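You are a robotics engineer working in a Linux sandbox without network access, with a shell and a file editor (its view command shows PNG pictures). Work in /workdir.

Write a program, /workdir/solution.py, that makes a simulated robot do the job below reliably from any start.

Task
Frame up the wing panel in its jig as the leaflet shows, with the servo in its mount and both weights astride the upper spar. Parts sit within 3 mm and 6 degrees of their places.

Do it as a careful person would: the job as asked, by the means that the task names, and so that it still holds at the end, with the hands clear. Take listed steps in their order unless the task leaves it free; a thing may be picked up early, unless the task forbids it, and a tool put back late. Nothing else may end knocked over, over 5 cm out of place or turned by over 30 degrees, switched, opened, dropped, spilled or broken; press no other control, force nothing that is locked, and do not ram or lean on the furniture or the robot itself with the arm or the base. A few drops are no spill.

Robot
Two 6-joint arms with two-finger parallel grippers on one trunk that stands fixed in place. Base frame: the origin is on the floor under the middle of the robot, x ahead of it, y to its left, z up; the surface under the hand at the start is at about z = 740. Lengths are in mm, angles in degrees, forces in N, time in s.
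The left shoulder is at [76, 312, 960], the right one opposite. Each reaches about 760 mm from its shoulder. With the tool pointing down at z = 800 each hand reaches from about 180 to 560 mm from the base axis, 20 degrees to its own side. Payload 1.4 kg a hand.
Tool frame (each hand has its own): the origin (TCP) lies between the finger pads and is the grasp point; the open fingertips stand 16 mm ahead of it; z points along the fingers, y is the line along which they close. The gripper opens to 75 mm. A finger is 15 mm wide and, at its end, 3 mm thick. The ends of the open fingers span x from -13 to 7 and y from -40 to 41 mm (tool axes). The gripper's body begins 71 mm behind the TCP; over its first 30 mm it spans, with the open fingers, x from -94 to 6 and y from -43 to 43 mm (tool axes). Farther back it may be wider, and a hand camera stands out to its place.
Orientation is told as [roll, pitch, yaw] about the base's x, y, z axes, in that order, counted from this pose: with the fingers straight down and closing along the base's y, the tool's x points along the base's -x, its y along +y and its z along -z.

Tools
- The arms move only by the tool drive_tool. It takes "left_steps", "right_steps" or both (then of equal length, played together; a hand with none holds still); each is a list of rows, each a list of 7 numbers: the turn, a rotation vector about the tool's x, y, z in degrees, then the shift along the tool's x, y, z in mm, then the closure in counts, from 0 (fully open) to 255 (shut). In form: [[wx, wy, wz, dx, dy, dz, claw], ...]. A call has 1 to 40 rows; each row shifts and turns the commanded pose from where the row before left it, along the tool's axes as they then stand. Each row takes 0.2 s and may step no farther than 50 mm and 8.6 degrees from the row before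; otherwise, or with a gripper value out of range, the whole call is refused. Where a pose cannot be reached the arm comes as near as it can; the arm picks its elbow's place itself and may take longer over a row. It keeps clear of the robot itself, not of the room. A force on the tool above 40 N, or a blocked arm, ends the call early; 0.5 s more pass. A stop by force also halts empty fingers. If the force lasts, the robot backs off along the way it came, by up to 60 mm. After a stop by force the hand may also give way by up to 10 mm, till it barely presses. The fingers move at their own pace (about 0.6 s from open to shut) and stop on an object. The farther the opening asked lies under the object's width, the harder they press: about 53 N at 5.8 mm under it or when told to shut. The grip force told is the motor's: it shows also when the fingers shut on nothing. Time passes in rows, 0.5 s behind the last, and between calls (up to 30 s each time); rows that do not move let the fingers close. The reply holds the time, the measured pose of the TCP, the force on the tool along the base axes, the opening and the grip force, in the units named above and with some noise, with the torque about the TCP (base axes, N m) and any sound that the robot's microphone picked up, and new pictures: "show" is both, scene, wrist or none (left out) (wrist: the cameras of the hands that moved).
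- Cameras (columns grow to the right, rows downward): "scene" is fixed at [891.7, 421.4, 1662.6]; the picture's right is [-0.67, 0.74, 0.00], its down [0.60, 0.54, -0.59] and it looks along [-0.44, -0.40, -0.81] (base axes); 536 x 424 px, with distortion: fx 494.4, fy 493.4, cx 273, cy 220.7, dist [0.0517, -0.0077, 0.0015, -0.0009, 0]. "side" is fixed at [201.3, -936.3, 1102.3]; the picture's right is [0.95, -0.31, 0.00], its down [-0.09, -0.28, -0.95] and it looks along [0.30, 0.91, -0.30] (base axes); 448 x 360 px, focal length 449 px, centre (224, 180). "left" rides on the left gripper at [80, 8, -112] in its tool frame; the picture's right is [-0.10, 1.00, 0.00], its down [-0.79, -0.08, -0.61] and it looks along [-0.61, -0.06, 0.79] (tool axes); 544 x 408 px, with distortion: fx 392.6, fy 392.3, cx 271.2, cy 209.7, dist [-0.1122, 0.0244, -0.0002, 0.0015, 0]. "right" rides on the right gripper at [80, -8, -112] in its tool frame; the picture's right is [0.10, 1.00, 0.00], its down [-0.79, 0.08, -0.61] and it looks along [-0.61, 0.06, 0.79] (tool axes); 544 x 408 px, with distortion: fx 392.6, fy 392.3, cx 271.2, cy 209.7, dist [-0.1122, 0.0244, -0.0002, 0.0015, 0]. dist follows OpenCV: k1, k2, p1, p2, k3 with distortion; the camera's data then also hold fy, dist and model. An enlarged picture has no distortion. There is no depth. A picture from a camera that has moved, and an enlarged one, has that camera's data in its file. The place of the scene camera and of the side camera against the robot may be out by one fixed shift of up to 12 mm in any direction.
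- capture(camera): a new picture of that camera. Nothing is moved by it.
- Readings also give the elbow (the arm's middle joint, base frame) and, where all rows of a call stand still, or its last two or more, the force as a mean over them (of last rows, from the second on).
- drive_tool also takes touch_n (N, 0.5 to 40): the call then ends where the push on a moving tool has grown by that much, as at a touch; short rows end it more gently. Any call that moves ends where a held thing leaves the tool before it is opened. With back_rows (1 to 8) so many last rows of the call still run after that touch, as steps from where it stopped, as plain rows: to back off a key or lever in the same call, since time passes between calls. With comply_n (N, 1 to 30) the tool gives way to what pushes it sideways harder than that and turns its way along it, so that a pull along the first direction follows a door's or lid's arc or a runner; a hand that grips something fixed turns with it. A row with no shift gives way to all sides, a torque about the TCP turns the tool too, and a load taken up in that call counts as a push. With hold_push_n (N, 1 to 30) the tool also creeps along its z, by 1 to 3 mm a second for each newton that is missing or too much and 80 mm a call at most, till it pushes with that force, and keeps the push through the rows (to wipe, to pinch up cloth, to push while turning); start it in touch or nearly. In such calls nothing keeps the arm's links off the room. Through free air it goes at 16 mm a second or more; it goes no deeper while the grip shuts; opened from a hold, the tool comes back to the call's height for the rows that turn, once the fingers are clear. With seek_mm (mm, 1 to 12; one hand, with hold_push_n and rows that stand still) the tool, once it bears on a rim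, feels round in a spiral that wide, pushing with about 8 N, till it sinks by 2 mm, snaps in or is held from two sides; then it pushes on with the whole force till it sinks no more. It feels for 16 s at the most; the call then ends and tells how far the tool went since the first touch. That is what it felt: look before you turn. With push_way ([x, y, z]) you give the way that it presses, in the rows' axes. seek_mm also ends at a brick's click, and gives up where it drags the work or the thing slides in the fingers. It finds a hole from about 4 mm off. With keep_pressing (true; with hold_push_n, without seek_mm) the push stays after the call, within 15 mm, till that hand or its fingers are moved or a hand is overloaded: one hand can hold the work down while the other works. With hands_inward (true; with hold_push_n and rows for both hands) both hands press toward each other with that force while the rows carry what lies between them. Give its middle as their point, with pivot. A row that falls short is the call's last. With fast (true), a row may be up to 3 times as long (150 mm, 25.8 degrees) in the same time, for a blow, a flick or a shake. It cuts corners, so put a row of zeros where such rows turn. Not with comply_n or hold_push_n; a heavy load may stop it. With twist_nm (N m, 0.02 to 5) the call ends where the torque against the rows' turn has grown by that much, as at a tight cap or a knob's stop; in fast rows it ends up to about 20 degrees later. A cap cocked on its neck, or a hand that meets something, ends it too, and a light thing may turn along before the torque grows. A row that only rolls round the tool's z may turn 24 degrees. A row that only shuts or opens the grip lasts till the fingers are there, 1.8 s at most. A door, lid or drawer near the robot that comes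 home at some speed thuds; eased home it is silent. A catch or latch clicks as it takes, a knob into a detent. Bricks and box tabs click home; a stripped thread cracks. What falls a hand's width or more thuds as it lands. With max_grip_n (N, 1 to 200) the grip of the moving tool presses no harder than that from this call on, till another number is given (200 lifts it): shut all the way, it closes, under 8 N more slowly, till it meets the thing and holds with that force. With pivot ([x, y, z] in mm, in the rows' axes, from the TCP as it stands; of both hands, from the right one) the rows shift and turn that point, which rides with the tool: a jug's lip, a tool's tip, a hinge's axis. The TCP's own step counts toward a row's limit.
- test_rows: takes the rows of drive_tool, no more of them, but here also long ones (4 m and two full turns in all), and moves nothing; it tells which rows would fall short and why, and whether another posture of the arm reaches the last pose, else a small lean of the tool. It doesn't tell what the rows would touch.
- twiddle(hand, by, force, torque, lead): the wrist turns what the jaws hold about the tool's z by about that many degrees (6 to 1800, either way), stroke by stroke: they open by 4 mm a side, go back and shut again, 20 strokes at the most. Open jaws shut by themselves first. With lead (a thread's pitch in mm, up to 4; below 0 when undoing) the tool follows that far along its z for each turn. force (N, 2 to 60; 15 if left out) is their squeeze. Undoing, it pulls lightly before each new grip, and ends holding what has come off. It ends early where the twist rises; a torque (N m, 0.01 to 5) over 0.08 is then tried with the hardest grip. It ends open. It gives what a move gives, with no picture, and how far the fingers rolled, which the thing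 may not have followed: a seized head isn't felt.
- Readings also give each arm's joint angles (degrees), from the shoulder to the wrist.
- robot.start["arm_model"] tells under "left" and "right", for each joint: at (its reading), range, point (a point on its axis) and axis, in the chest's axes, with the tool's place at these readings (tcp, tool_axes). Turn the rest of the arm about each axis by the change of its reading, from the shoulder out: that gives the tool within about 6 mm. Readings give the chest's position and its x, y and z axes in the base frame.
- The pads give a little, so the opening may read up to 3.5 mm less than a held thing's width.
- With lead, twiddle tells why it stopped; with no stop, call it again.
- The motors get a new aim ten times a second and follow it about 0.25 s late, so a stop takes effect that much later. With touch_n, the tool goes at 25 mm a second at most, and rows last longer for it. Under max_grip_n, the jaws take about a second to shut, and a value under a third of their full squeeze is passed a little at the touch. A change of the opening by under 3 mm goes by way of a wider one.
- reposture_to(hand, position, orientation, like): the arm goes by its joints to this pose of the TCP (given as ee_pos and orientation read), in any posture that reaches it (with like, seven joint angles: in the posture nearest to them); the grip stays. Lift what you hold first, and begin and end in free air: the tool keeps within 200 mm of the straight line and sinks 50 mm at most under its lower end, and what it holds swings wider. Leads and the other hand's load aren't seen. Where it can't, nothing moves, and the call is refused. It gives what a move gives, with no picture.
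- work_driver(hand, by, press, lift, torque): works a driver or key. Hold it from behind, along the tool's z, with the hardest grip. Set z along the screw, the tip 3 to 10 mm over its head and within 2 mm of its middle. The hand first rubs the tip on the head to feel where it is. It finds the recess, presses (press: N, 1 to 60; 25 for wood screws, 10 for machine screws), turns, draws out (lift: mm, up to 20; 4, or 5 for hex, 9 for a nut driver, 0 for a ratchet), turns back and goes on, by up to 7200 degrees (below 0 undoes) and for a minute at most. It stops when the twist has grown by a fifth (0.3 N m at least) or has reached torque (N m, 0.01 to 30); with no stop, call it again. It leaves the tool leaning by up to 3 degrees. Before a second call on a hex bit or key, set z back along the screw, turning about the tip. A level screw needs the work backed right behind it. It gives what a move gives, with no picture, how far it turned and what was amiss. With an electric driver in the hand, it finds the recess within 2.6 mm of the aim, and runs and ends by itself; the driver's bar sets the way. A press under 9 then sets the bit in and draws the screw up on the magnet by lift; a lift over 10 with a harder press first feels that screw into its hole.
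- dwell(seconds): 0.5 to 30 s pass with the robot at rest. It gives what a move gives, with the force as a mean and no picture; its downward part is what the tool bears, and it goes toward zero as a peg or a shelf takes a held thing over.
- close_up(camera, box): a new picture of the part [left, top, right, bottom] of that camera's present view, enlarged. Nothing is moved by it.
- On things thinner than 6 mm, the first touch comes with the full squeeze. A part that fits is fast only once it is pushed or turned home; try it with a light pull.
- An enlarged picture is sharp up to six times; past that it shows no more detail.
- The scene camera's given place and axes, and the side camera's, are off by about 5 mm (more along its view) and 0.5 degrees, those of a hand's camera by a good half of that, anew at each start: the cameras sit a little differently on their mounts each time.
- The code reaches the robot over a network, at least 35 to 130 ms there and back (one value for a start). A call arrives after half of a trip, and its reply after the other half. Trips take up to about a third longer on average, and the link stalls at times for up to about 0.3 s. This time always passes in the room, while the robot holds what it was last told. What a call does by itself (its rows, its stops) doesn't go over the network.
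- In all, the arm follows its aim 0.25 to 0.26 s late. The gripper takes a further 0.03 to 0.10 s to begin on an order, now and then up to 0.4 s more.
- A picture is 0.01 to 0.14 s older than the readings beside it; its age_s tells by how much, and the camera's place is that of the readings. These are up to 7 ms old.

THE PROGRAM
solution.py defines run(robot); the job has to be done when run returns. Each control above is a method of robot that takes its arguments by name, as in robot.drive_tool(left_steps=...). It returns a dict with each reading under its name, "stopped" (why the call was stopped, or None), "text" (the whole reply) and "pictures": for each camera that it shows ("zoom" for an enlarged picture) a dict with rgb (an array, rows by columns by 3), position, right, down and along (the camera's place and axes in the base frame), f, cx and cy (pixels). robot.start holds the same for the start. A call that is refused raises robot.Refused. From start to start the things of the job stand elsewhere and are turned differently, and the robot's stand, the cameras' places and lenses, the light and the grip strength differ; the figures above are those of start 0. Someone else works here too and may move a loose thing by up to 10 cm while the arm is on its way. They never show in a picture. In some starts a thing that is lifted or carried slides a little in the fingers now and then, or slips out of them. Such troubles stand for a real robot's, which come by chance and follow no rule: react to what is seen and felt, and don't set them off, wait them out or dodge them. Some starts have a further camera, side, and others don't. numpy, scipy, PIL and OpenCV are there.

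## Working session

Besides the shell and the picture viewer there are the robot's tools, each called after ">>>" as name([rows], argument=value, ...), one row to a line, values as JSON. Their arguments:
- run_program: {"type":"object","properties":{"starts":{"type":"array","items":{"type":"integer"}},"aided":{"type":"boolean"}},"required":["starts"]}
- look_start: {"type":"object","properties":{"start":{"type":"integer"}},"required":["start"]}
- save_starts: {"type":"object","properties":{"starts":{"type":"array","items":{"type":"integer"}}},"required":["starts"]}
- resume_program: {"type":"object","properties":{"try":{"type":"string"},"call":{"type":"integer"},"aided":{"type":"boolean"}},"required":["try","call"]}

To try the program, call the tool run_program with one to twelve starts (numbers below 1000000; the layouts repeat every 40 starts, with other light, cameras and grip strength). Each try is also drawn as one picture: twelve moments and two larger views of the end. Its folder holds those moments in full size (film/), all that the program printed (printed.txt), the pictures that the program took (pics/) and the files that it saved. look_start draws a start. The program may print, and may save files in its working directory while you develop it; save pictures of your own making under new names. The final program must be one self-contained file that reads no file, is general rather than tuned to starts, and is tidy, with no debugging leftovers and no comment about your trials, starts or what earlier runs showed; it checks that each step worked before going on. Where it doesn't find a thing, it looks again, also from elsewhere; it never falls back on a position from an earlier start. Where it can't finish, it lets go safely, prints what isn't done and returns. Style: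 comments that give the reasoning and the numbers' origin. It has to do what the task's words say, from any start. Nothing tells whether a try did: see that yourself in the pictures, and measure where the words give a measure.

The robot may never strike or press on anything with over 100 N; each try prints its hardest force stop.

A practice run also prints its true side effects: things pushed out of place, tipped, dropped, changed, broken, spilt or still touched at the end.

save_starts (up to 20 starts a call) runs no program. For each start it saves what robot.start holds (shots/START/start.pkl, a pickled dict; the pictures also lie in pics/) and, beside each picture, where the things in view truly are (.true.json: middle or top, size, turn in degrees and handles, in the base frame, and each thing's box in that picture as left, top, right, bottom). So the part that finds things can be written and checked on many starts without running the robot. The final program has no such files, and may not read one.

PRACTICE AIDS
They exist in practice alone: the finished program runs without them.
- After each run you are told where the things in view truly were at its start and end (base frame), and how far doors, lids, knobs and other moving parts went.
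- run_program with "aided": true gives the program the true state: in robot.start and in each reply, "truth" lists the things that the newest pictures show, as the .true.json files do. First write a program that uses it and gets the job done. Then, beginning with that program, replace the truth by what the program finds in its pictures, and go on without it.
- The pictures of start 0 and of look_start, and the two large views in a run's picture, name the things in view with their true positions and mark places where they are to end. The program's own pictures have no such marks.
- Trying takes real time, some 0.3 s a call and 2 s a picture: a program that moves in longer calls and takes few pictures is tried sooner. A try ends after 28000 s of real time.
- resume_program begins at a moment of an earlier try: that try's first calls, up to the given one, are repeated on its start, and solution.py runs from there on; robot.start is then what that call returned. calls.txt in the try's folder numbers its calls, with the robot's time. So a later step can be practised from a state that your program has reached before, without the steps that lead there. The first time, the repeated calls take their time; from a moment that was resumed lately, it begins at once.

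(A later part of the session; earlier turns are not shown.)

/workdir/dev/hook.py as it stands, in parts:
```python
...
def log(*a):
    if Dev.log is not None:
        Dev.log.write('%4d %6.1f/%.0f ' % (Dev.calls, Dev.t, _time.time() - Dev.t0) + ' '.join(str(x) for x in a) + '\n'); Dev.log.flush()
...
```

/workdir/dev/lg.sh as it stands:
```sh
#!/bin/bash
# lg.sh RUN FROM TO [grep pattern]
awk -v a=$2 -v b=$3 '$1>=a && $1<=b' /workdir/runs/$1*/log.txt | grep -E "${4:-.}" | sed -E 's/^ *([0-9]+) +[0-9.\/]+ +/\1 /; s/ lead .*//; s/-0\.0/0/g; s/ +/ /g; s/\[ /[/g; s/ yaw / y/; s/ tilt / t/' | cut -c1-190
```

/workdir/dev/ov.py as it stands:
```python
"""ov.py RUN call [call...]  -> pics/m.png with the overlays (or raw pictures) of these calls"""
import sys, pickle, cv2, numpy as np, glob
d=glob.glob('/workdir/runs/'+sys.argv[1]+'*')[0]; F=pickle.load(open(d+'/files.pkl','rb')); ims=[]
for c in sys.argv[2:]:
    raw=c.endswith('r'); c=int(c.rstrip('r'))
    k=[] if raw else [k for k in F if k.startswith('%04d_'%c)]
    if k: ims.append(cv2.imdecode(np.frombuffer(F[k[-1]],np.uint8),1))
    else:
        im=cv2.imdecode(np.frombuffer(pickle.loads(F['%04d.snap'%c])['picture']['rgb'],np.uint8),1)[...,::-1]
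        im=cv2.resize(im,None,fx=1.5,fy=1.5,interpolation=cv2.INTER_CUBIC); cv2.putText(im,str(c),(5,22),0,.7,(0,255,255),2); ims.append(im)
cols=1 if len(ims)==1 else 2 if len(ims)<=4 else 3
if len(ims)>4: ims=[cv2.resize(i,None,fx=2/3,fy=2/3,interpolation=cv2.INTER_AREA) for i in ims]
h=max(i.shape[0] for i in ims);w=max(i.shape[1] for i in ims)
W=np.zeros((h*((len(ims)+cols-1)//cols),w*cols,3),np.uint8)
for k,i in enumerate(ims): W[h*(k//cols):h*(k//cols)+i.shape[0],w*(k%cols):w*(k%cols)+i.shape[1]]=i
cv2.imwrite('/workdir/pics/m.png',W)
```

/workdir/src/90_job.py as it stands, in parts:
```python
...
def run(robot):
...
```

```bash
cd /workdir; for s in 0 8 3 2 16 10; do echo "== $s"; dev/lg.sh 021_start$s 0 999 'STEP|PLAN|is_home ->|PRINT' | sed -E 's/is_home -> //; s/ from .* to / to /' | cut -c1-110 | awk '/(True|False)$/ && NF==2 {printf "%s ", substr($2,1,1); next} {print ""; printf "%s ", $0}' | head -30; echo; done
```

```text
== 0

20 STEP 0 lower spar pics 9 
20 PLAN spruce spar right tip [0. 19. 3.] to (-25.0 -24.6 18.1|0.0 -15.0 90.0) cost 2.1 final True open 24.0 1 T 
36 STEP 1 brown rib in slot 1 pics 15 
36 PLAN brown rib left tip [-30. 0. 21.] to (-35.6 152.0 36.1|0.0 -15.0 0.0) cost 8.2 final True open 20.0 9.0 F F F T 
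59 STEP 2 brown rib in slot 2 pics 25 
59 PLAN brown rib left tip [-30. 0. 13.] to (-35.6 114.0 28.1|0.0 -15.0 0.0) cost 0.9 final True open 20.0 12. F T 
78 STEP 3 orange rib in slot 6 pics 32 
78 PLAN orange rib left tip [-30. 0. 13.] to (-39.3 -38.0 26.1|0.0 -30.0 0.0) cost 1.6 final True open 20.0 12 T 
93 STEP 4 orange rib in slot 5 pics 38 
93 PLAN orange rib left tip [-30. 0. 13.] to (-39.3 0.0 26.1|0.0 -30.0 0.0) cost 1.3 final True open 20.0 12.0 T 
111 STEP 5 balsa rib in slot 9 pics 45 
111 PRINT halted 
== 8

20 STEP 0 lower spar pics 9 
20 PLAN spruce spar right tip [0. -19. 3.] to (-25.0 13.4 18.1|0.0 -15.0 90.0) cost 2.1 final True open 24.0 1 F F F F F F F F 
58 PLAN spruce spar right tip [0. 19. 3.] to (-25.0 -24.6 18.1|0.0 -15.0 90.0) cost 2.1 final True open 24.0 1 T 
72 STEP 1 brown rib in slot 1 pics 31 
72 PLAN brown rib left tip [-30. 0. 21.] to (-35.6 152.0 36.1|0.0 -15.0 0.0) cost 8.1 final True open 20.0 9.0 T 
88 STEP 2 brown rib in slot 2 pics 37 
88 PLAN brown rib left tip [-30. 0. 13.] to (-35.6 114.0 28.1|0.0 -15.0 0.0) cost 0.8 final True open 20.0 12. 
92 PRINT the brown rib is not where it was 
97 PRINT no hand can grip the brown rib where it lies 
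98 PRINT Not done: brown rib in slot 2, orange rib in slot 6, orange rib in slot 5, balsa rib in slot 9, balsa 
== 3

20 STEP 0 lower spar pics 9 
20 PLAN spruce spar right tip [0. 19. 3.] to (-25.0 -24.6 18.1|0.0 -15.0 90.0) cost 2.3 final True open 24.0 1 T 
35 PLAN spruce spar right tip [0. 19. 3.] to (-25.0 -24.6 18.1|0.0 -15.0 90.0) cost 2.5 final True open 24.0 1 T 
49 STEP 1 brown rib in slot 1 pics 21 
49 PLAN brown rib left tip [-30. 0. 21.] to (-35.6 152.0 36.1|0.0 -15.0 0.0) cost 8.7 final True open 20.0 9.0 T 
64 STEP 2 brown rib in slot 2 pics 27 
64 PLAN brown rib left tip [-30. 0. 13.] to (-39.3 114.0 26.1|0.0 -30.0 0.0) cost 1.4 final True open 20.0 12. T 
80 STEP 3 orange rib in slot 6 pics 33 
80 PLAN orange rib right tip [-30. 0. 13.] to (-42.4 -38.0 23.3|0.0 -45.0 0.0) cost 3.6 final True open 20.0 1 
93 PRINT the orange rib is not seen in the fingers 
99 PRINT no hand can grip the orange rib where it lies 
100 PRINT Not done: orange rib in slot 6, orange rib in slot 5, balsa rib in slot 9, balsa rib in slot 8, bals 
== 2

20 STEP 0 lower spar pics 9 
20 PLAN spruce spar right tip [0. 19. 3.] to (-25.0 -24.6 18.1|0.0 -15.0 90.0) cost 2.1 final True open 24.0 1 F F F F F F F F 
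59 PLAN spruce spar right tip [0. 19. 3.] to (-25.0 -24.6 18.1|0.0 -15.0 90.0) cost 2.1 final True open 24.0 1 T 
74 STEP 1 brown rib in slot 1 pics 31 
74 PLAN brown rib left tip [-30. 0. 21.] to (-35.6 152.0 36.1|0.0 -15.0 0.0) cost 8.4 final True open 20.0 9.0 F F F F F F F F 
109 PLAN brown rib right tip [-30. 0. 23.] to (-31.5 152.0 39.0|0.0 0.0 0.0) cost 23.3 final True open 12.0 9. T 
131 STEP 2 brown rib in slot 2 pics 56 
131 PLAN brown rib left tip [-30. 0. 13.] to (-35.6 114.0 28.1|0.0 -15.0 0.0) cost 1.3 final True open 20.0 12 T 
147 PLAN brown rib right tip [-30. 0. 13.] to (-35.6 114.0 28.1|0.0 -15.0 0.0) cost 1.0 final True open 20.0 1 T 
163 STEP 3 orange rib in slot 6 pics 68 
163 PLAN orange rib right tip [-30. 0. 13.] to (-39.3 -38.0 26.1|0.0 -30.0 0.0) cost 1.5 final True open 20.0  T 
177 STEP 4 orange rib in slot 5 pics 74 
177 PLAN orange rib left tip [-30. 0. 13.] to (-42.4 0.0 23.3|0.0 -45.0 0.0) cost 2.5 final True open 20.0 12. 
185 PRINT the orange rib is not seen in the fingers 
192 PLAN orange rib right tip [-30. 0. 13.] to (-35.6 0.0 28.1|0.0 -15.0 0.0) cost 0.8 final True open 20.0 12 F F F F F 
224 PRINT the right arm stopped short: None 
226 PRINT the right arm stopped short: None 
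227 PRINT Not done: orange rib in slot 5, balsa rib in slot 9, balsa rib in slot 8, balsa rib in slot 7, balsa 
== 16

20 STEP 0 lower spar pics 9 
20 PLAN spruce spar right tip [0. 19. 3.] to (-25.0 -24.6 18.1|0.0 -15.0 90.0) cost 2.8 final True open 24.0 1 T 
35 STEP 1 brown rib in slot 1 pics 15 
35 PLAN brown rib left tip [-30. 0. 21.] to (-35.6 152.0 36.1|0.0 -15.0 0.0) cost 8.4 final True open 20.0 9.0 F F F F F F F F 
75 STEP 2 brown rib in slot 2 pics 31 
75 PLAN brown rib left tip [-30. 0. 13.] to (-35.6 114.0 28.1|0.0 -15.0 0.0) cost 1.1 final True open 20.0 12. F T 
91 STEP 3 orange rib in slot 6 pics 38 
91 PLAN orange rib left tip [-30. 0. 13.] to (-39.3 -38.0 26.1|0.0 -30.0 0.0) cost 1.6 final True open 20.0 12 T 
106 STEP 4 orange rib in slot 5 pics 44 
106 PLAN orange rib left tip [-30. 0. 13.] to (-39.3 0.0 26.1|0.0 -30.0 0.0) cost 1.4 final True open 20.0 12. T 
121 STEP 5 balsa rib in slot 9 pics 50 
121 PRINT halted 
== 10

20 STEP 0 lower spar pics 9 
20 PLAN spruce spar right tip [0. -19. 3.] to (-25.0 13.4 18.1|0.0 -15.0 90.0) cost 2.0 final True open 24.0 1 F F F F F F F T 
66 STEP 1 brown rib in slot 1 pics 26 
66 PLAN brown rib left tip [-30. 0. 21.] to (-35.6 152.0 36.1|0.0 -15.0 0.0) cost 8.1 final True open 20.0 9.0 F F F F F F F F 
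106 PLAN brown rib left tip [-30. 0. 21.] to (-35.6 152.0 36.1|0.0 -15.0 0.0) cost 8.3 final True open 20.0 9. F F F F F F F F 
143 PLAN brown rib left tip [-30. 0. 21.] to (-31.5 152.0 37.0|0.0 0.0 0.0) cost 8.8 final True open 20.0 9.0 F F F F F F F F 
179 PLAN brown rib left tip [-30. 0. 21.] to (-35.6 152.0 36.1|0.0 -15.0 0.0) cost 8.2 final True open 20.0 9. F F F F F F F F 
216 PLAN brown rib left tip [-30. 0. 21.] to (-31.5 152.0 37.0|0.0 0.0 0.0) cost 8.6 final True open 20.0 9.0 F F F F F F F F 
251 PLAN brown rib left tip [-30. 0. 21.] to (-35.6 152.0 36.1|0.0 -15.0 0.0) cost 8.3 final True open 20.0 9. F F F F F F F F 
287 PLAN brown rib left tip [-30. 0. 23.] to (-35.6 152.0 38.1|0.0 -15.0 0.0) cost 8.9 final True open 20.0 9. F F F F F F F F 
323 PLAN brown rib left tip [-30. 0. 21.] to (-35.6 152.0 36.1|0.0 -15.0 0.0) cost 8.2 final True open 20.0 9. F F F F F F F F 
361 PRINT the brown rib would not go in 
362 PRINT Not done: brown rib in slot 1, brown rib in slot 2, orange rib in slot 6, orange rib in slot 5, bals 
```

```bash
cd /workdir && cat > dev/lg.sh <<'E'
#!/bin/bash
# lg.sh RUN FROM TO [grep pattern]
awk -v a=$2 -v b=$3 '$1>=a && $1<=b' /workdir/runs/$1*/log.txt | grep -E "${4:-.}" | sed -E 's/^ *([0-9]+) +[0-9.\/]+ +/\1 /; s/ lead .*//; s/-0\.0/0/g; s/ +/ /g; s/\[ /[/g; s/ yaw / y/; s/ tilt / t/; s/tool \([^)]*\) (w [0-9.]+) (F \[[^]]*\]) held/\1 \2 held/; s/(look . jig [A-Za-z]+ [0-9.]+ [0-9]+ tipshift \[[^]]*\]).*/\1/; s/True/T/; s/ jig T//; s/tipshift //' | cut -c1-190
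E
dev/lg.sh 021_start8 20 46; dev/lg.sh 021_start8 54 58
```

```text
20 look r 0.84 502 [0. 9.1 -3.3]
20 stock balsa rib (35.0 201.0 -14.0|0.0 0.0 0.0) TRUE [35. 201. 0.] y-90.0 t0 off [0. 0. 0.2]
20 stock orange rib (35.0 229.0 -14.0|0.0 0.0 0.0) TRUE [35. 229. 0.] y-90.0 t0 off [0. 0. 0.2]
20 stock brown rib (35.0 257.0 -14.0|0.0 0.0 0.0) TRUE [35. 257. 0.] y-90.0 t0 off [0. 0. 0.2]
20 stock balsa rib (35.0 285.0 -14.0|0.0 0.0 0.0) TRUE [35. 285. 0.] y-90.0 t0 off [0. 0. 0.2]
20 stock balsa rib (35.0 313.0 -14.0|0.0 0.0 0.0) TRUE [35. 313. 0.] y-90.0 t0 off [0. 0. 0.2]
20 stock orange rib (35.0 341.0 -14.0|0.0 0.0 0.0) TRUE [35. 341. 0.] y-90.0 t0 off [0. 0. 0.2]
20 stock balsa rib (35.0 369.0 -14.0|0.0 0.0 0.0) TRUE [35. 369. 0.] y-90.0 t0 off [0. 0. 0.2]
20 stock brown rib (35.0 397.0 -14.0|0.0 0.0 0.0) TRUE [35. 397. 0.] y-90.0 t0 off [0. 0. 0.2]
20 stock balsa rib (35.0 425.0 -14.0|0.0 0.0 0.0) TRUE [35. 425. 0.] y-90.0 t0 off [0. 0. 0.2]
20 stock spruce spar (-35.0 -221.6 -2.0|0.0 -0.6 89.9) TRUE [-35. -222. 2.] y0.0 t0 off [-0. -0.3 0. ]
20 stock carbon spar (-34.9 -258.6 -2.2|0 -0.2 89.8) TRUE [-35. -259. 1.] y0.0 t0 off [-0.1 -0.3 0.2]
20 stock spruce spar (-35.0 -295.6 -2.0|0.0 -0.7 89.8) TRUE [-35. -296. 2.] y0.0 t0 off [0. -0.4 -0. ]
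20 stock carbon spar (-35.0 -332.6 -2.0|0 0.2 89.8) TRUE [-35. -333. 1.] y0.0 t0 off [-0. -0.4 0. ]
20 stock leading edge (-35.1 -369.9 -1.6|0 0.8 89.7) TRUE [-35. -370. 4.] y0.0 t0 off [0.1 -0.1 -0.7]
20 stock trailing edge (-34.4 -414.4 -1.7|0 0.2 89.8) TRUE [-35. -414. 2.] y0.0 t0 off [-0.6 0.4 -0.2]
20 stock mount None 
20 stock servo None 
20 stock weight None 
20 stock weight None 
20 STEP 0 lower spar pics 9
20 PLAN spruce spar right tip [0. -19. 3.] from (-21.6 -221.9 16.0|0.6 -15.0 -0.3) to (-25.0 13.4 18.1|0.0 -15.0 90.0) cost 2.1 final T open 24.0 16.0
20 PICK
21 play r 17 tool (-21.8 -223.1 31.6|0.3 -14.8 -0.3) w 23.9 F [-0.5 0.4 -1. ] 
22 look r 0.95 394 [-1. 1. -0.8]
22 locate spruce spar T 1.00 218 (-35.1 -221.7 -1.6|0 -1.2 89.8) TRUE [-35. -222. 2.] y0.0 t0 off [0.1 -0.2 -0.4]
23 play r 7 tool (-22.7 -222.9 16.1|1.1 -15.0 -0.5) w 23.9 F [0.3 0.1 0.8] 
24 look r 0.98 323 [-0.5 0.3 -0.1]
24 locate spruce spar T 1.00 203 (-35.1 -221.5 -1.3|0 -2.4 89.9) TRUE [-35. -222. 2.] y0.0 t0 off [0.1 -0.3 -0.7]
25 play r 3 tool (-22.8 -222.5 15.3|1.4 -15.0 -0.4) w 6.8 F [0.1 -0.1 1.8] 
25 PUT
27 play r 42 w 6.8 F [0.1 0.2 0.7] held (-23.6 -0.1 33.2|-0.2 0.1 179.9)
28 look r 0.98 357 [2.8 -2.8 -0. ]
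28 load T 1.00 61 at (-20.9 -2.6 34.5|0.3 -1.0 179.6) slid (0.3 0.0 1.1|0.2 -1.6 0) TRUE [-21. -3. 37.] y90.0 t0 off [-0.1 -0.4 -1.5]
28 LINE_UP
29 play r 14 w 6.8 F [0.9 0.8 0.6] held (-25.4 0.7 8.3|-0.1 -0.2 179.8)
30 look r 0.98 342 [1.2 -1.4 -0.7]
30 load T 1.00 65 at (-24.1 -0.6 7.2|-0.1 -0.5 179.7) slid (0.4 0.0 0.6|0.1 -2.0 -0.1) TRUE [-24. -1. 11.] y90.0 t1 off [0.1 -0.4 -0.2]
31 play r 7 w 6.8 F [1. 0.3 0.2] held (-25.1 0.4 9.3|-0.3 0.1 180.0)
32 play r 13 w 6.8 F [-0.5 0.2 2. ] held (-26.1 0.7 2.0|-0.2 -0.1 179.9)
32 IS_HOME
33 look r 0.98 313 [0.8 -0.9 -0. ]
33 load T 1.00 62 at (-24.9 -0.2 1.9|-0.2 -0.1 179.8) slid (0.5 0.0 0.4|0.1 -2.0 -0.1) TRUE [-25. 0. 5.] y90.0 t2 off [-0.1 0.2 -0.9]
33 is_home -> False
33 NUDGE
34 play r 22 w 6.8 F [-0.4 -1.1 2.7] held (-25.9 0.1 1.9|0.2 -0.1 179.9)
34 IS_HOME
35 look r 0.97 309 [0.2 -0.3 0. ]
35 load T 1.00 58 at (-25.2 -0.1 2.0|0.1 0.0 179.8) slid (0.5 0.0 0.4|0.1 -2.0 -0.1) TRUE [-25. 0. 5.] y90.0 t2 off [0.2 0.1 -1. ]
35 is_home -> False
35 LINE_UP
36 play r 10 w 6.8 F [-0.6 -0.6 0.6] held (-27.7 0.2 8.3|-0.1 -0.4 -179.9)
37 look r 0.98 340 [0. -0. -0.3]
37 load T 1.00 60 at (-27.3 0.3 8.3|-0.1 -0.2 -179.8) slid (0.4 0.0 0.6|0.1 -1.8 -0.1) TRUE [-27. 0. 12.] y90.0 t1 off [0.3 -0.3 -0.3]
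38 play r 7 w 6.8 F [0. -0.6 0.3] held (-25.0 -1.0 7.3|0.2 -0.2 179.8)
39 play r 12 w 6.8 F [-0.4 -1.8 1.8] held (-25.6 0.3 2.0|0.1 -0.1 180.0)
39 IS_HOME
40 look r 0.97 311 [0.6 -0.5 0.3]
40 load T 1.00 64 at (-24.9 -0.2 1.9|0 -0.2 179.9) slid (0.5 0.0 0.4|0.1 -2.1 -0.1) TRUE [-25. 0. 5.] y90.0 t2 off [-0.1 0.2 -0.9]
40 is_home -> False
40 NUDGE
41 play r 22 w 6.8 F [1.1 1.1 1.6] held (-25.5 0.2 2.3|0.3 0.1 179.9)
41 IS_HOME
42 look r 0.98 313 [0. -0.5 -0.3]
42 load T 1.00 59 at (-25.1 -0.2 2.1|0.2 0.2 179.9) slid (0.5 0.0 0.5|0.1 -2.0 -0.1) TRUE [-25. 0. 6.] y90.0 t2 off [0.1 0.2 -0.1]
42 is_home -> False
42 LINE_UP
43 play r 10 w 6.8 F [1.7 0.6 0.1] held (-25.3 0.8 10.0|-0.2 -0.1 180.0)
44 look r 0.98 354 [0.4 -0.1 0.3]
44 load T 1.00 66 at (-24.8 1.0 10.3|-0.2 0.1 -180.0) slid (0.4 0.0 0.9|0.2 -2.0 0) TRUE [-25. 1. 13.] y90.0 t2 off [-0.2 -0. -1.3]
45 play r 13 w 6.8 F [-0.9 -1.4 2.7] held (-25.0 -0.3 2.7|0.1 0.0 179.8)
45 IS_HOME
46 look r 0.97 314 [-0.3 0.1 -0.2]
46 load T 1.00 59 at (-25.1 0.1 1.9|-0.1 0.0 179.9) slid (0.5 0.0 0.4|0.1 -2.0 -0.1) TRUE [-25. 0. 5.] y90.0 t2 off [0.1 -0.1 -0.9]
46 is_home -> False
46 NUDGE
54 play r 22 w 6.8 F [-2.7 -2.3 1.5] held (-26.0 0.3 1.9|0.3 -0.1 180.0)
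54 IS_HOME
55 look r 0.97 307 [0.5 -0.8 0. ]
55 load T 1.00 58 at (-25.1 -0.4 1.9|0.2 -0.1 179.9) slid (0.5 0.0 0.4|0.1 -2.0 0) TRUE [-25. -1. 5.] y90.0 t2 off [0. -0.6 -0.9]
55 is_home -> False
55 LET_GO
56 play r 3 tool (-24.4 11.8 18.6|-2.2 -14.9 90.4) w 16.3 F [-0.2 -0.7 1.4] 
56 CHECK
57 play r 37 tool (-76.4 -4.5 141.4|0.0 -9.8 0.4) w 0.0 F [0.7 0.5 0.3] 
58 look r 0.90 717 [-0.6 0.3 0.3]
58 locate spruce spar T 0.97 244 (-26.0 0.9 1.7|0.2 0.9 180.0) TRUE [-25. -1. 4.] y90.0 t0 off [1.1 -1.9 -1.7]
58 PLAN spruce spar right tip [0. 19. 3.] from (-26.3 -23.7 19.9|-0.9 -14.8 90.2) to (-25.0 -24.6 18.1|0.0 -15.0 90.0) cost 2.1 final T open 24.0 16.0
58 PICK
```

```bash
cd /workdir && dev/lg.sh 021_start10 27 36 'play|load|home ->'; echo ...; dev/lg.sh 021_start10 58 86 'play|load|home ->|locate'; dev/lg.sh 021_start10 102 106 'play|load|home ->|locate'
```

```text
27 play r 3 tool (-21.6 -222.8 15.6|2.0 -15.0 -0.4) w 7.1 F [0.1 1.1 -0.1] 
29 play r 43 w 7.1 F [-0.1 -0.7 0. ] held (-25.2 0 32.5|-0.2 -0.1 -180.0)
30 load T 1.00 75 at (-23.8 -3.3 32.1|0 -1.5 179.7) slid (0.2 0.0 0.1|0.0 -1.7 0.1) TRUE [-24. -3. 36.] y90.0 t1 off [-0.3 0.3 -0.1]
31 play r 12 w 7.0 F [0.5 0.3 4.5] held (-25.2 -2.4 12.2|0.6 -0.3 179.9)
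32 load T 1.00 70 at (-25.0 -4.0 14.0|1.1 0.1 179.4) slid (0.2 0 2.1|0.5 -1.3 -0.4) TRUE [-25. -4. 17.] y90.0 t5 off [0. -0.1 -1. ]
33 play r 5 w 7.0 F [-0.6 1.1 4.1] held (-25.6 -2.6 14.1|0.8 0.3 179.7)
34 play r 5 w 7.0 F [-1.7 -0.1 5.9] held (-25.0 -3.0 13.9|0.8 0.3 179.6)
35 play r 5 w 7.0 F [-0.5 -0.5 2.1] held (-23.4 1.4 9.8|-0.7 0.0 -180.0)
36 play r 13 w 7.0 F [0.1 -0.8 6.5] held (-24.0 2.3 5.6|-0.7 0.1 -179.9)
...
58 load T 1.00 71 at (-26.8 -0.2 7.4|-0.1 -0.3 -179.5) slid (0.3 0.0 0.6|0.1 -1.7 -0.2) TRUE [-27. 0. 10.] y91.0 t1 off [-0.2 0.2 -1.4]
59 play r 7 w 7.0 F [-0.7 -0.4 -0.8] held (-25.0 0.6 8.8|-0.2 -0.2 -179.9)
60 play r 12 w 7.0 F [2.5 1.3 4.5] held (-24.8 0.7 2.4|-0.4 0 179.8)
61 load T 1.00 70 at (-25.0 0.0 1.6|-0.4 -0.1 -180.0) slid (0.4 0.0 0.4|0.1 -1.8 -0.2) TRUE [-25. 0. 5.] y90.0 t2 off [0. -0. -0.6]
61 is_home -> False
62 play r 21 w 7.0 F [3.2 0.8 3.6] held (-25.8 1.5 1.8|-0.2 -0.1 -179.9)
63 load T 1.00 67 at (-25.1 0.0 1.6|-0.2 0.0 180.0) slid (0.4 0.0 0.3|0.1 -1.8 -0.2) TRUE [-25. 0. 5.] y90.0 t2 off [0.1 -0. -0.6]
63 is_home -> T
64 play r 3 tool (-23.6 13.9 18.5|-2.2 -15.2 90.9) w 16.1 F [1.3 0.6 1.8] 
65 play r 37 tool (-77.3 -2.6 141.9|0.1 -9.9 0) w 0.2 F [1.2 1.2 -1.1] 
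66 locate spruce spar T 0.94 238 (-25.9 0.7 1.4|-0.2 1.2 -179.7) TRUE [-25. 0. 4.] y90.0 t0 off [0.9 -0.7 -1.4]
67 play r 23 tool (-132.8 -373.4 204.0|-0.2 -0.2 -0.2) w 0.2 F [-1. 1. -1.1] 
68 play l 19 tool (-0.6 256.8 39.8|0.0 -14.8 0.3) w 19.9 F [-1.9 1.1 0.6] 
69 locate brown rib T 0.72 70 (34.8 256.7 -14.1|-0.9 0 0) TRUE [35. 257. 0.] y-90.0 t0 off [0.2 0. 0.3]
70 play l 8 tool (-1.0 257.8 23.3|-0.9 -15.0 0.4) w 19.9 F [0.4 0.4 0.7] 
71 locate brown rib T 0.57 54 (35.0 256.8 -14.3|0.0 -0.1 0) TRUE [35. 257. 0.] y-90.0 t0 off [0.1 0.2 0.5]
72 play l 3 tool (-2.6 257.8 20.0|-0.9 -14.6 0.1) w 3.3 F [-0.4 0. -0.1] 
73 play l 22 w 3.4 F [-1.2 0.6 0.8] held (-1.5 152.6 32.4|-0.2 0.1 -0.1)
74 load T 0.83 35 at (-0.6 151.8 33.3|-0.5 0 0.1) slid (0.2 -0.6 0.2|-0.3 0.0 0.1) TRUE [-2. 152. 45.] y-90.0 t4 off [-1.4 0.1 -2.1]
75 play l 12 w 3.4 F [0.9 1.1 -0.1] held (-0.5 152.3 10.1|-0.1 0.2 0.2)
76 load T 0.95 42 at (-1.0 152.2 9.8|0.3 0.2 0.5) slid (0.2 0.1 0.3|0.2 0.0 0.5) TRUE [-2. 152. 22.] y-90.0 t4 off [-1. -0.1 -1.6]
77 play l 7 w 3.4 F [0.4 0.1 1.2] held (1.5 150.7 13.0|0.0 -0.1 0.0)
78 play l 6 w 3.4 F [-1.2 0.5 0.6] held (-0.6 153.2 10.8|0.3 0.2 0.1)
79 play l 7 w 3.4 F [-0.1 -0.5 2.6] held (-0.6 152.5 9.8|0.1 0.1 0.1)
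80 play l 13 w 3.4 F [-0.1 1.4 5.3] held (2.0 151.6 6.1|-0.3 -0.5 0.0)
81 load T 0.92 44 at (2.2 151.8 6.3|0.3 -0.4 0.4) slid (0.1 0.4 0.3|0.7 0.0 0.9) TRUE [1. 152. 18.] y-90.0 t3 off [-1.1 0.3 -2.1]
81 is_home -> False
82 play l 24 w 3.4 F [-3.2 0.5 5. ] held (1.8 153.9 5.6|0 0.1 0.2)
83 load T 0.91 42 at (1.3 152.1 6.0|-0.2 0.1 -0.4) slid (0.1 0.1 0.2|0.5 0 0.6) TRUE [0. 152. 18.] y-90.0 t3 off [-1.3 -0.2 -1.8]
83 is_home -> False
84 play l 9 w 3.4 F [0.3 0.2 0.6] held (1.3 152.0 12.1|-0.1 -0.3 0.1)
85 load T 0.93 41 at (2.1 152.5 12.0|-0.4 -0.4 0.1) slid (0.1 0.0 0.3|0.2 0.0 0.5) TRUE [1. 153. 24.] y-90.0 t3 off [-1. 0.4 -1.8]
86 play l 6 w 3.4 F [-4.8 3.9 1. ] held (-0.2 153.4 10.3|0.1 0.0 0)
102 play l 23 w 3.4 F [-0.1 -0.4 3.5] held (-0.9 151.4 4.5|0 0.1 -0.3)
103 load T 0.83 35 at (0.2 152.0 4.8|0 0.2 -0.3) slid (0.2 -0.3 -0.6|0.5 -0.1 -0.1) TRUE [0. 152. 20.] y-90.0 t1 off [-0.3 0. 1.4]
103 is_home -> False
104 play l 3 tool (-39.1 149.7 39.9|-1.4 -13.7 -0.1) w 8.5 F [-0.7 1. -0.5] 
105 play l 20 tool (-18.7 166.9 116.4|0.1 -9.9 -35.1) w 0.1 F [1.9 -0.8 -0.5] 
106 locate brown rib T 0.91 70 (0.8 151.8 4.6|10.6 3.3 0.8) TRUE [1. 149. 19.] y-90.0 t11 off [-0.6 -0.3 0.9]
```

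```bash
cd /workdir && dev/lg.sh 021_start8 89 97 'locate|ident|look|leads'; dev/lg.sh 021_start3 81 99 'load|locate|ident'; dev/lg.sh 021_start2 222 226 | head -12; python3 - <<'E'
import subprocess,cv2,numpy as np
ims=[]
for r,c in (('021_start8','92'),('021_start8','97'),('021_start3','93'),('021_start2','185')):
    subprocess.run(['python3','dev/ov.py',r,c]); ims.append(cv2.imread('pics/m.png'))
cv2.imwrite('pics/m.png',np.vstack([np.hstack(ims[:2]),np.hstack(ims[2:])]))
E
```

```text
90 look l 0.79 149 [0.2 -1.1 0.8]
90 locate brown rib T 0.62 66 (35.0 396.8 -14.0|-0.7 0 0.1) TRUE [35. 397. 0.] y-90.0 t0 off [0. 0. 0.2]
92 look l 0.82 161 [-0.8 -0.5 -0.3]
92 locate brown rib False 0.48 49 (35.0 396.8 -14.0|-0.7 0 0.1) TRUE [35. 397. 0.] y-90.0 t0 off [0. 0. 0.2]
95 look l jig False 0.54 159 [0. 0. 0.]
95 leads [('brass', [-68.0, 218.0], 119), ('red', [29.0, 169.0], 1258), ('dark', [-7.0, 438.0], 902), ('dark', [7.0, 408.0], 1007), ('dark', [9.0, 379.0], 933), ('dark', [9.0, 351.0], 602), 
97 look l 0.76 429 [0.3 0.9 -0.2]
97 identify brown rib T 1.00 87 (-15.8 171.2 31.0|2.2 -14.7 179.5) TRUE [1. 152. 14.] y-90.0 t0 off [13.3 -19.7 -30.3]
83 locate orange rib T 0.73 58 (34.2 229.3 -14.0|1.0 -0.2 0.1) TRUE [35. 229. 0.] y-90.0 t0 off [0.8 -0.1 0.2]
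85 locate orange rib T 0.80 45 (35.2 228.7 -13.8|0.2 -0.2 -0.2) TRUE [35. 229. 0.] y-90.0 t0 off [-0.2 0.3 0. ]
87 locate orange rib T 0.73 43 (35.5 228.9 -14.0|-0.2 -0.2 0.0) TRUE [35. 229. 0.] y-90.0 t0 off [-0.5 0. 0.2]
91 load T 1.00 20 at (-2.9 -36.5 29.5|0 0.4 0.9) slid (-0.1 0.7 0.1|-0.2 0 0.6) TRUE [-3. -36. 44.] y-89.0 t1 off [-0.2 0.4 0.7]
93 load False 0.90 18 at (-0.6 -38.1 10.3|0.1 0.4 0.1) slid (-0.1 0.7 0.1|-0.2 0 0.6) TRUE [-1. -38. 24.] y-90.0 t1 off [-0.5 0.1 -0.1]
99 identify orange rib T 0.88 73 (-5.2 -38.5 22.3|-1.5 -17.7 -179.7) TRUE [0. -38. 20.] y-90.0 t5 off [1. 0.8 -15.4]
222 play r 17 w 2.9 F [-3.6 -0.8 15.2] held (-5.1 -0.6 14.9|-0.1 1.0 0.3)
222 IS_HOME
223 look r 0.93 472 [-0.3 0.7 1.6]
223 load T 0.82 40 at (0.3 0.5 29.8|1.1 -13.4 0.3) slid (6.4 0.2 13.8|1.6 -14.2 0.6) TRUE [9. 0. 26.] y-90.0 t7 off [11.9 -0.2 -17.3]
223 is_home -> False
223 NUDGE
224 PRINT the right arm stopped short: None
224 RECOVER
225 play r 3 tool (-36.7 -1.1 24.6|-1.8 -0.2 -0.7) w 11.7 F [-1.8 -0.9 6.1] 
226 PRINT the right arm stopped short: None
```

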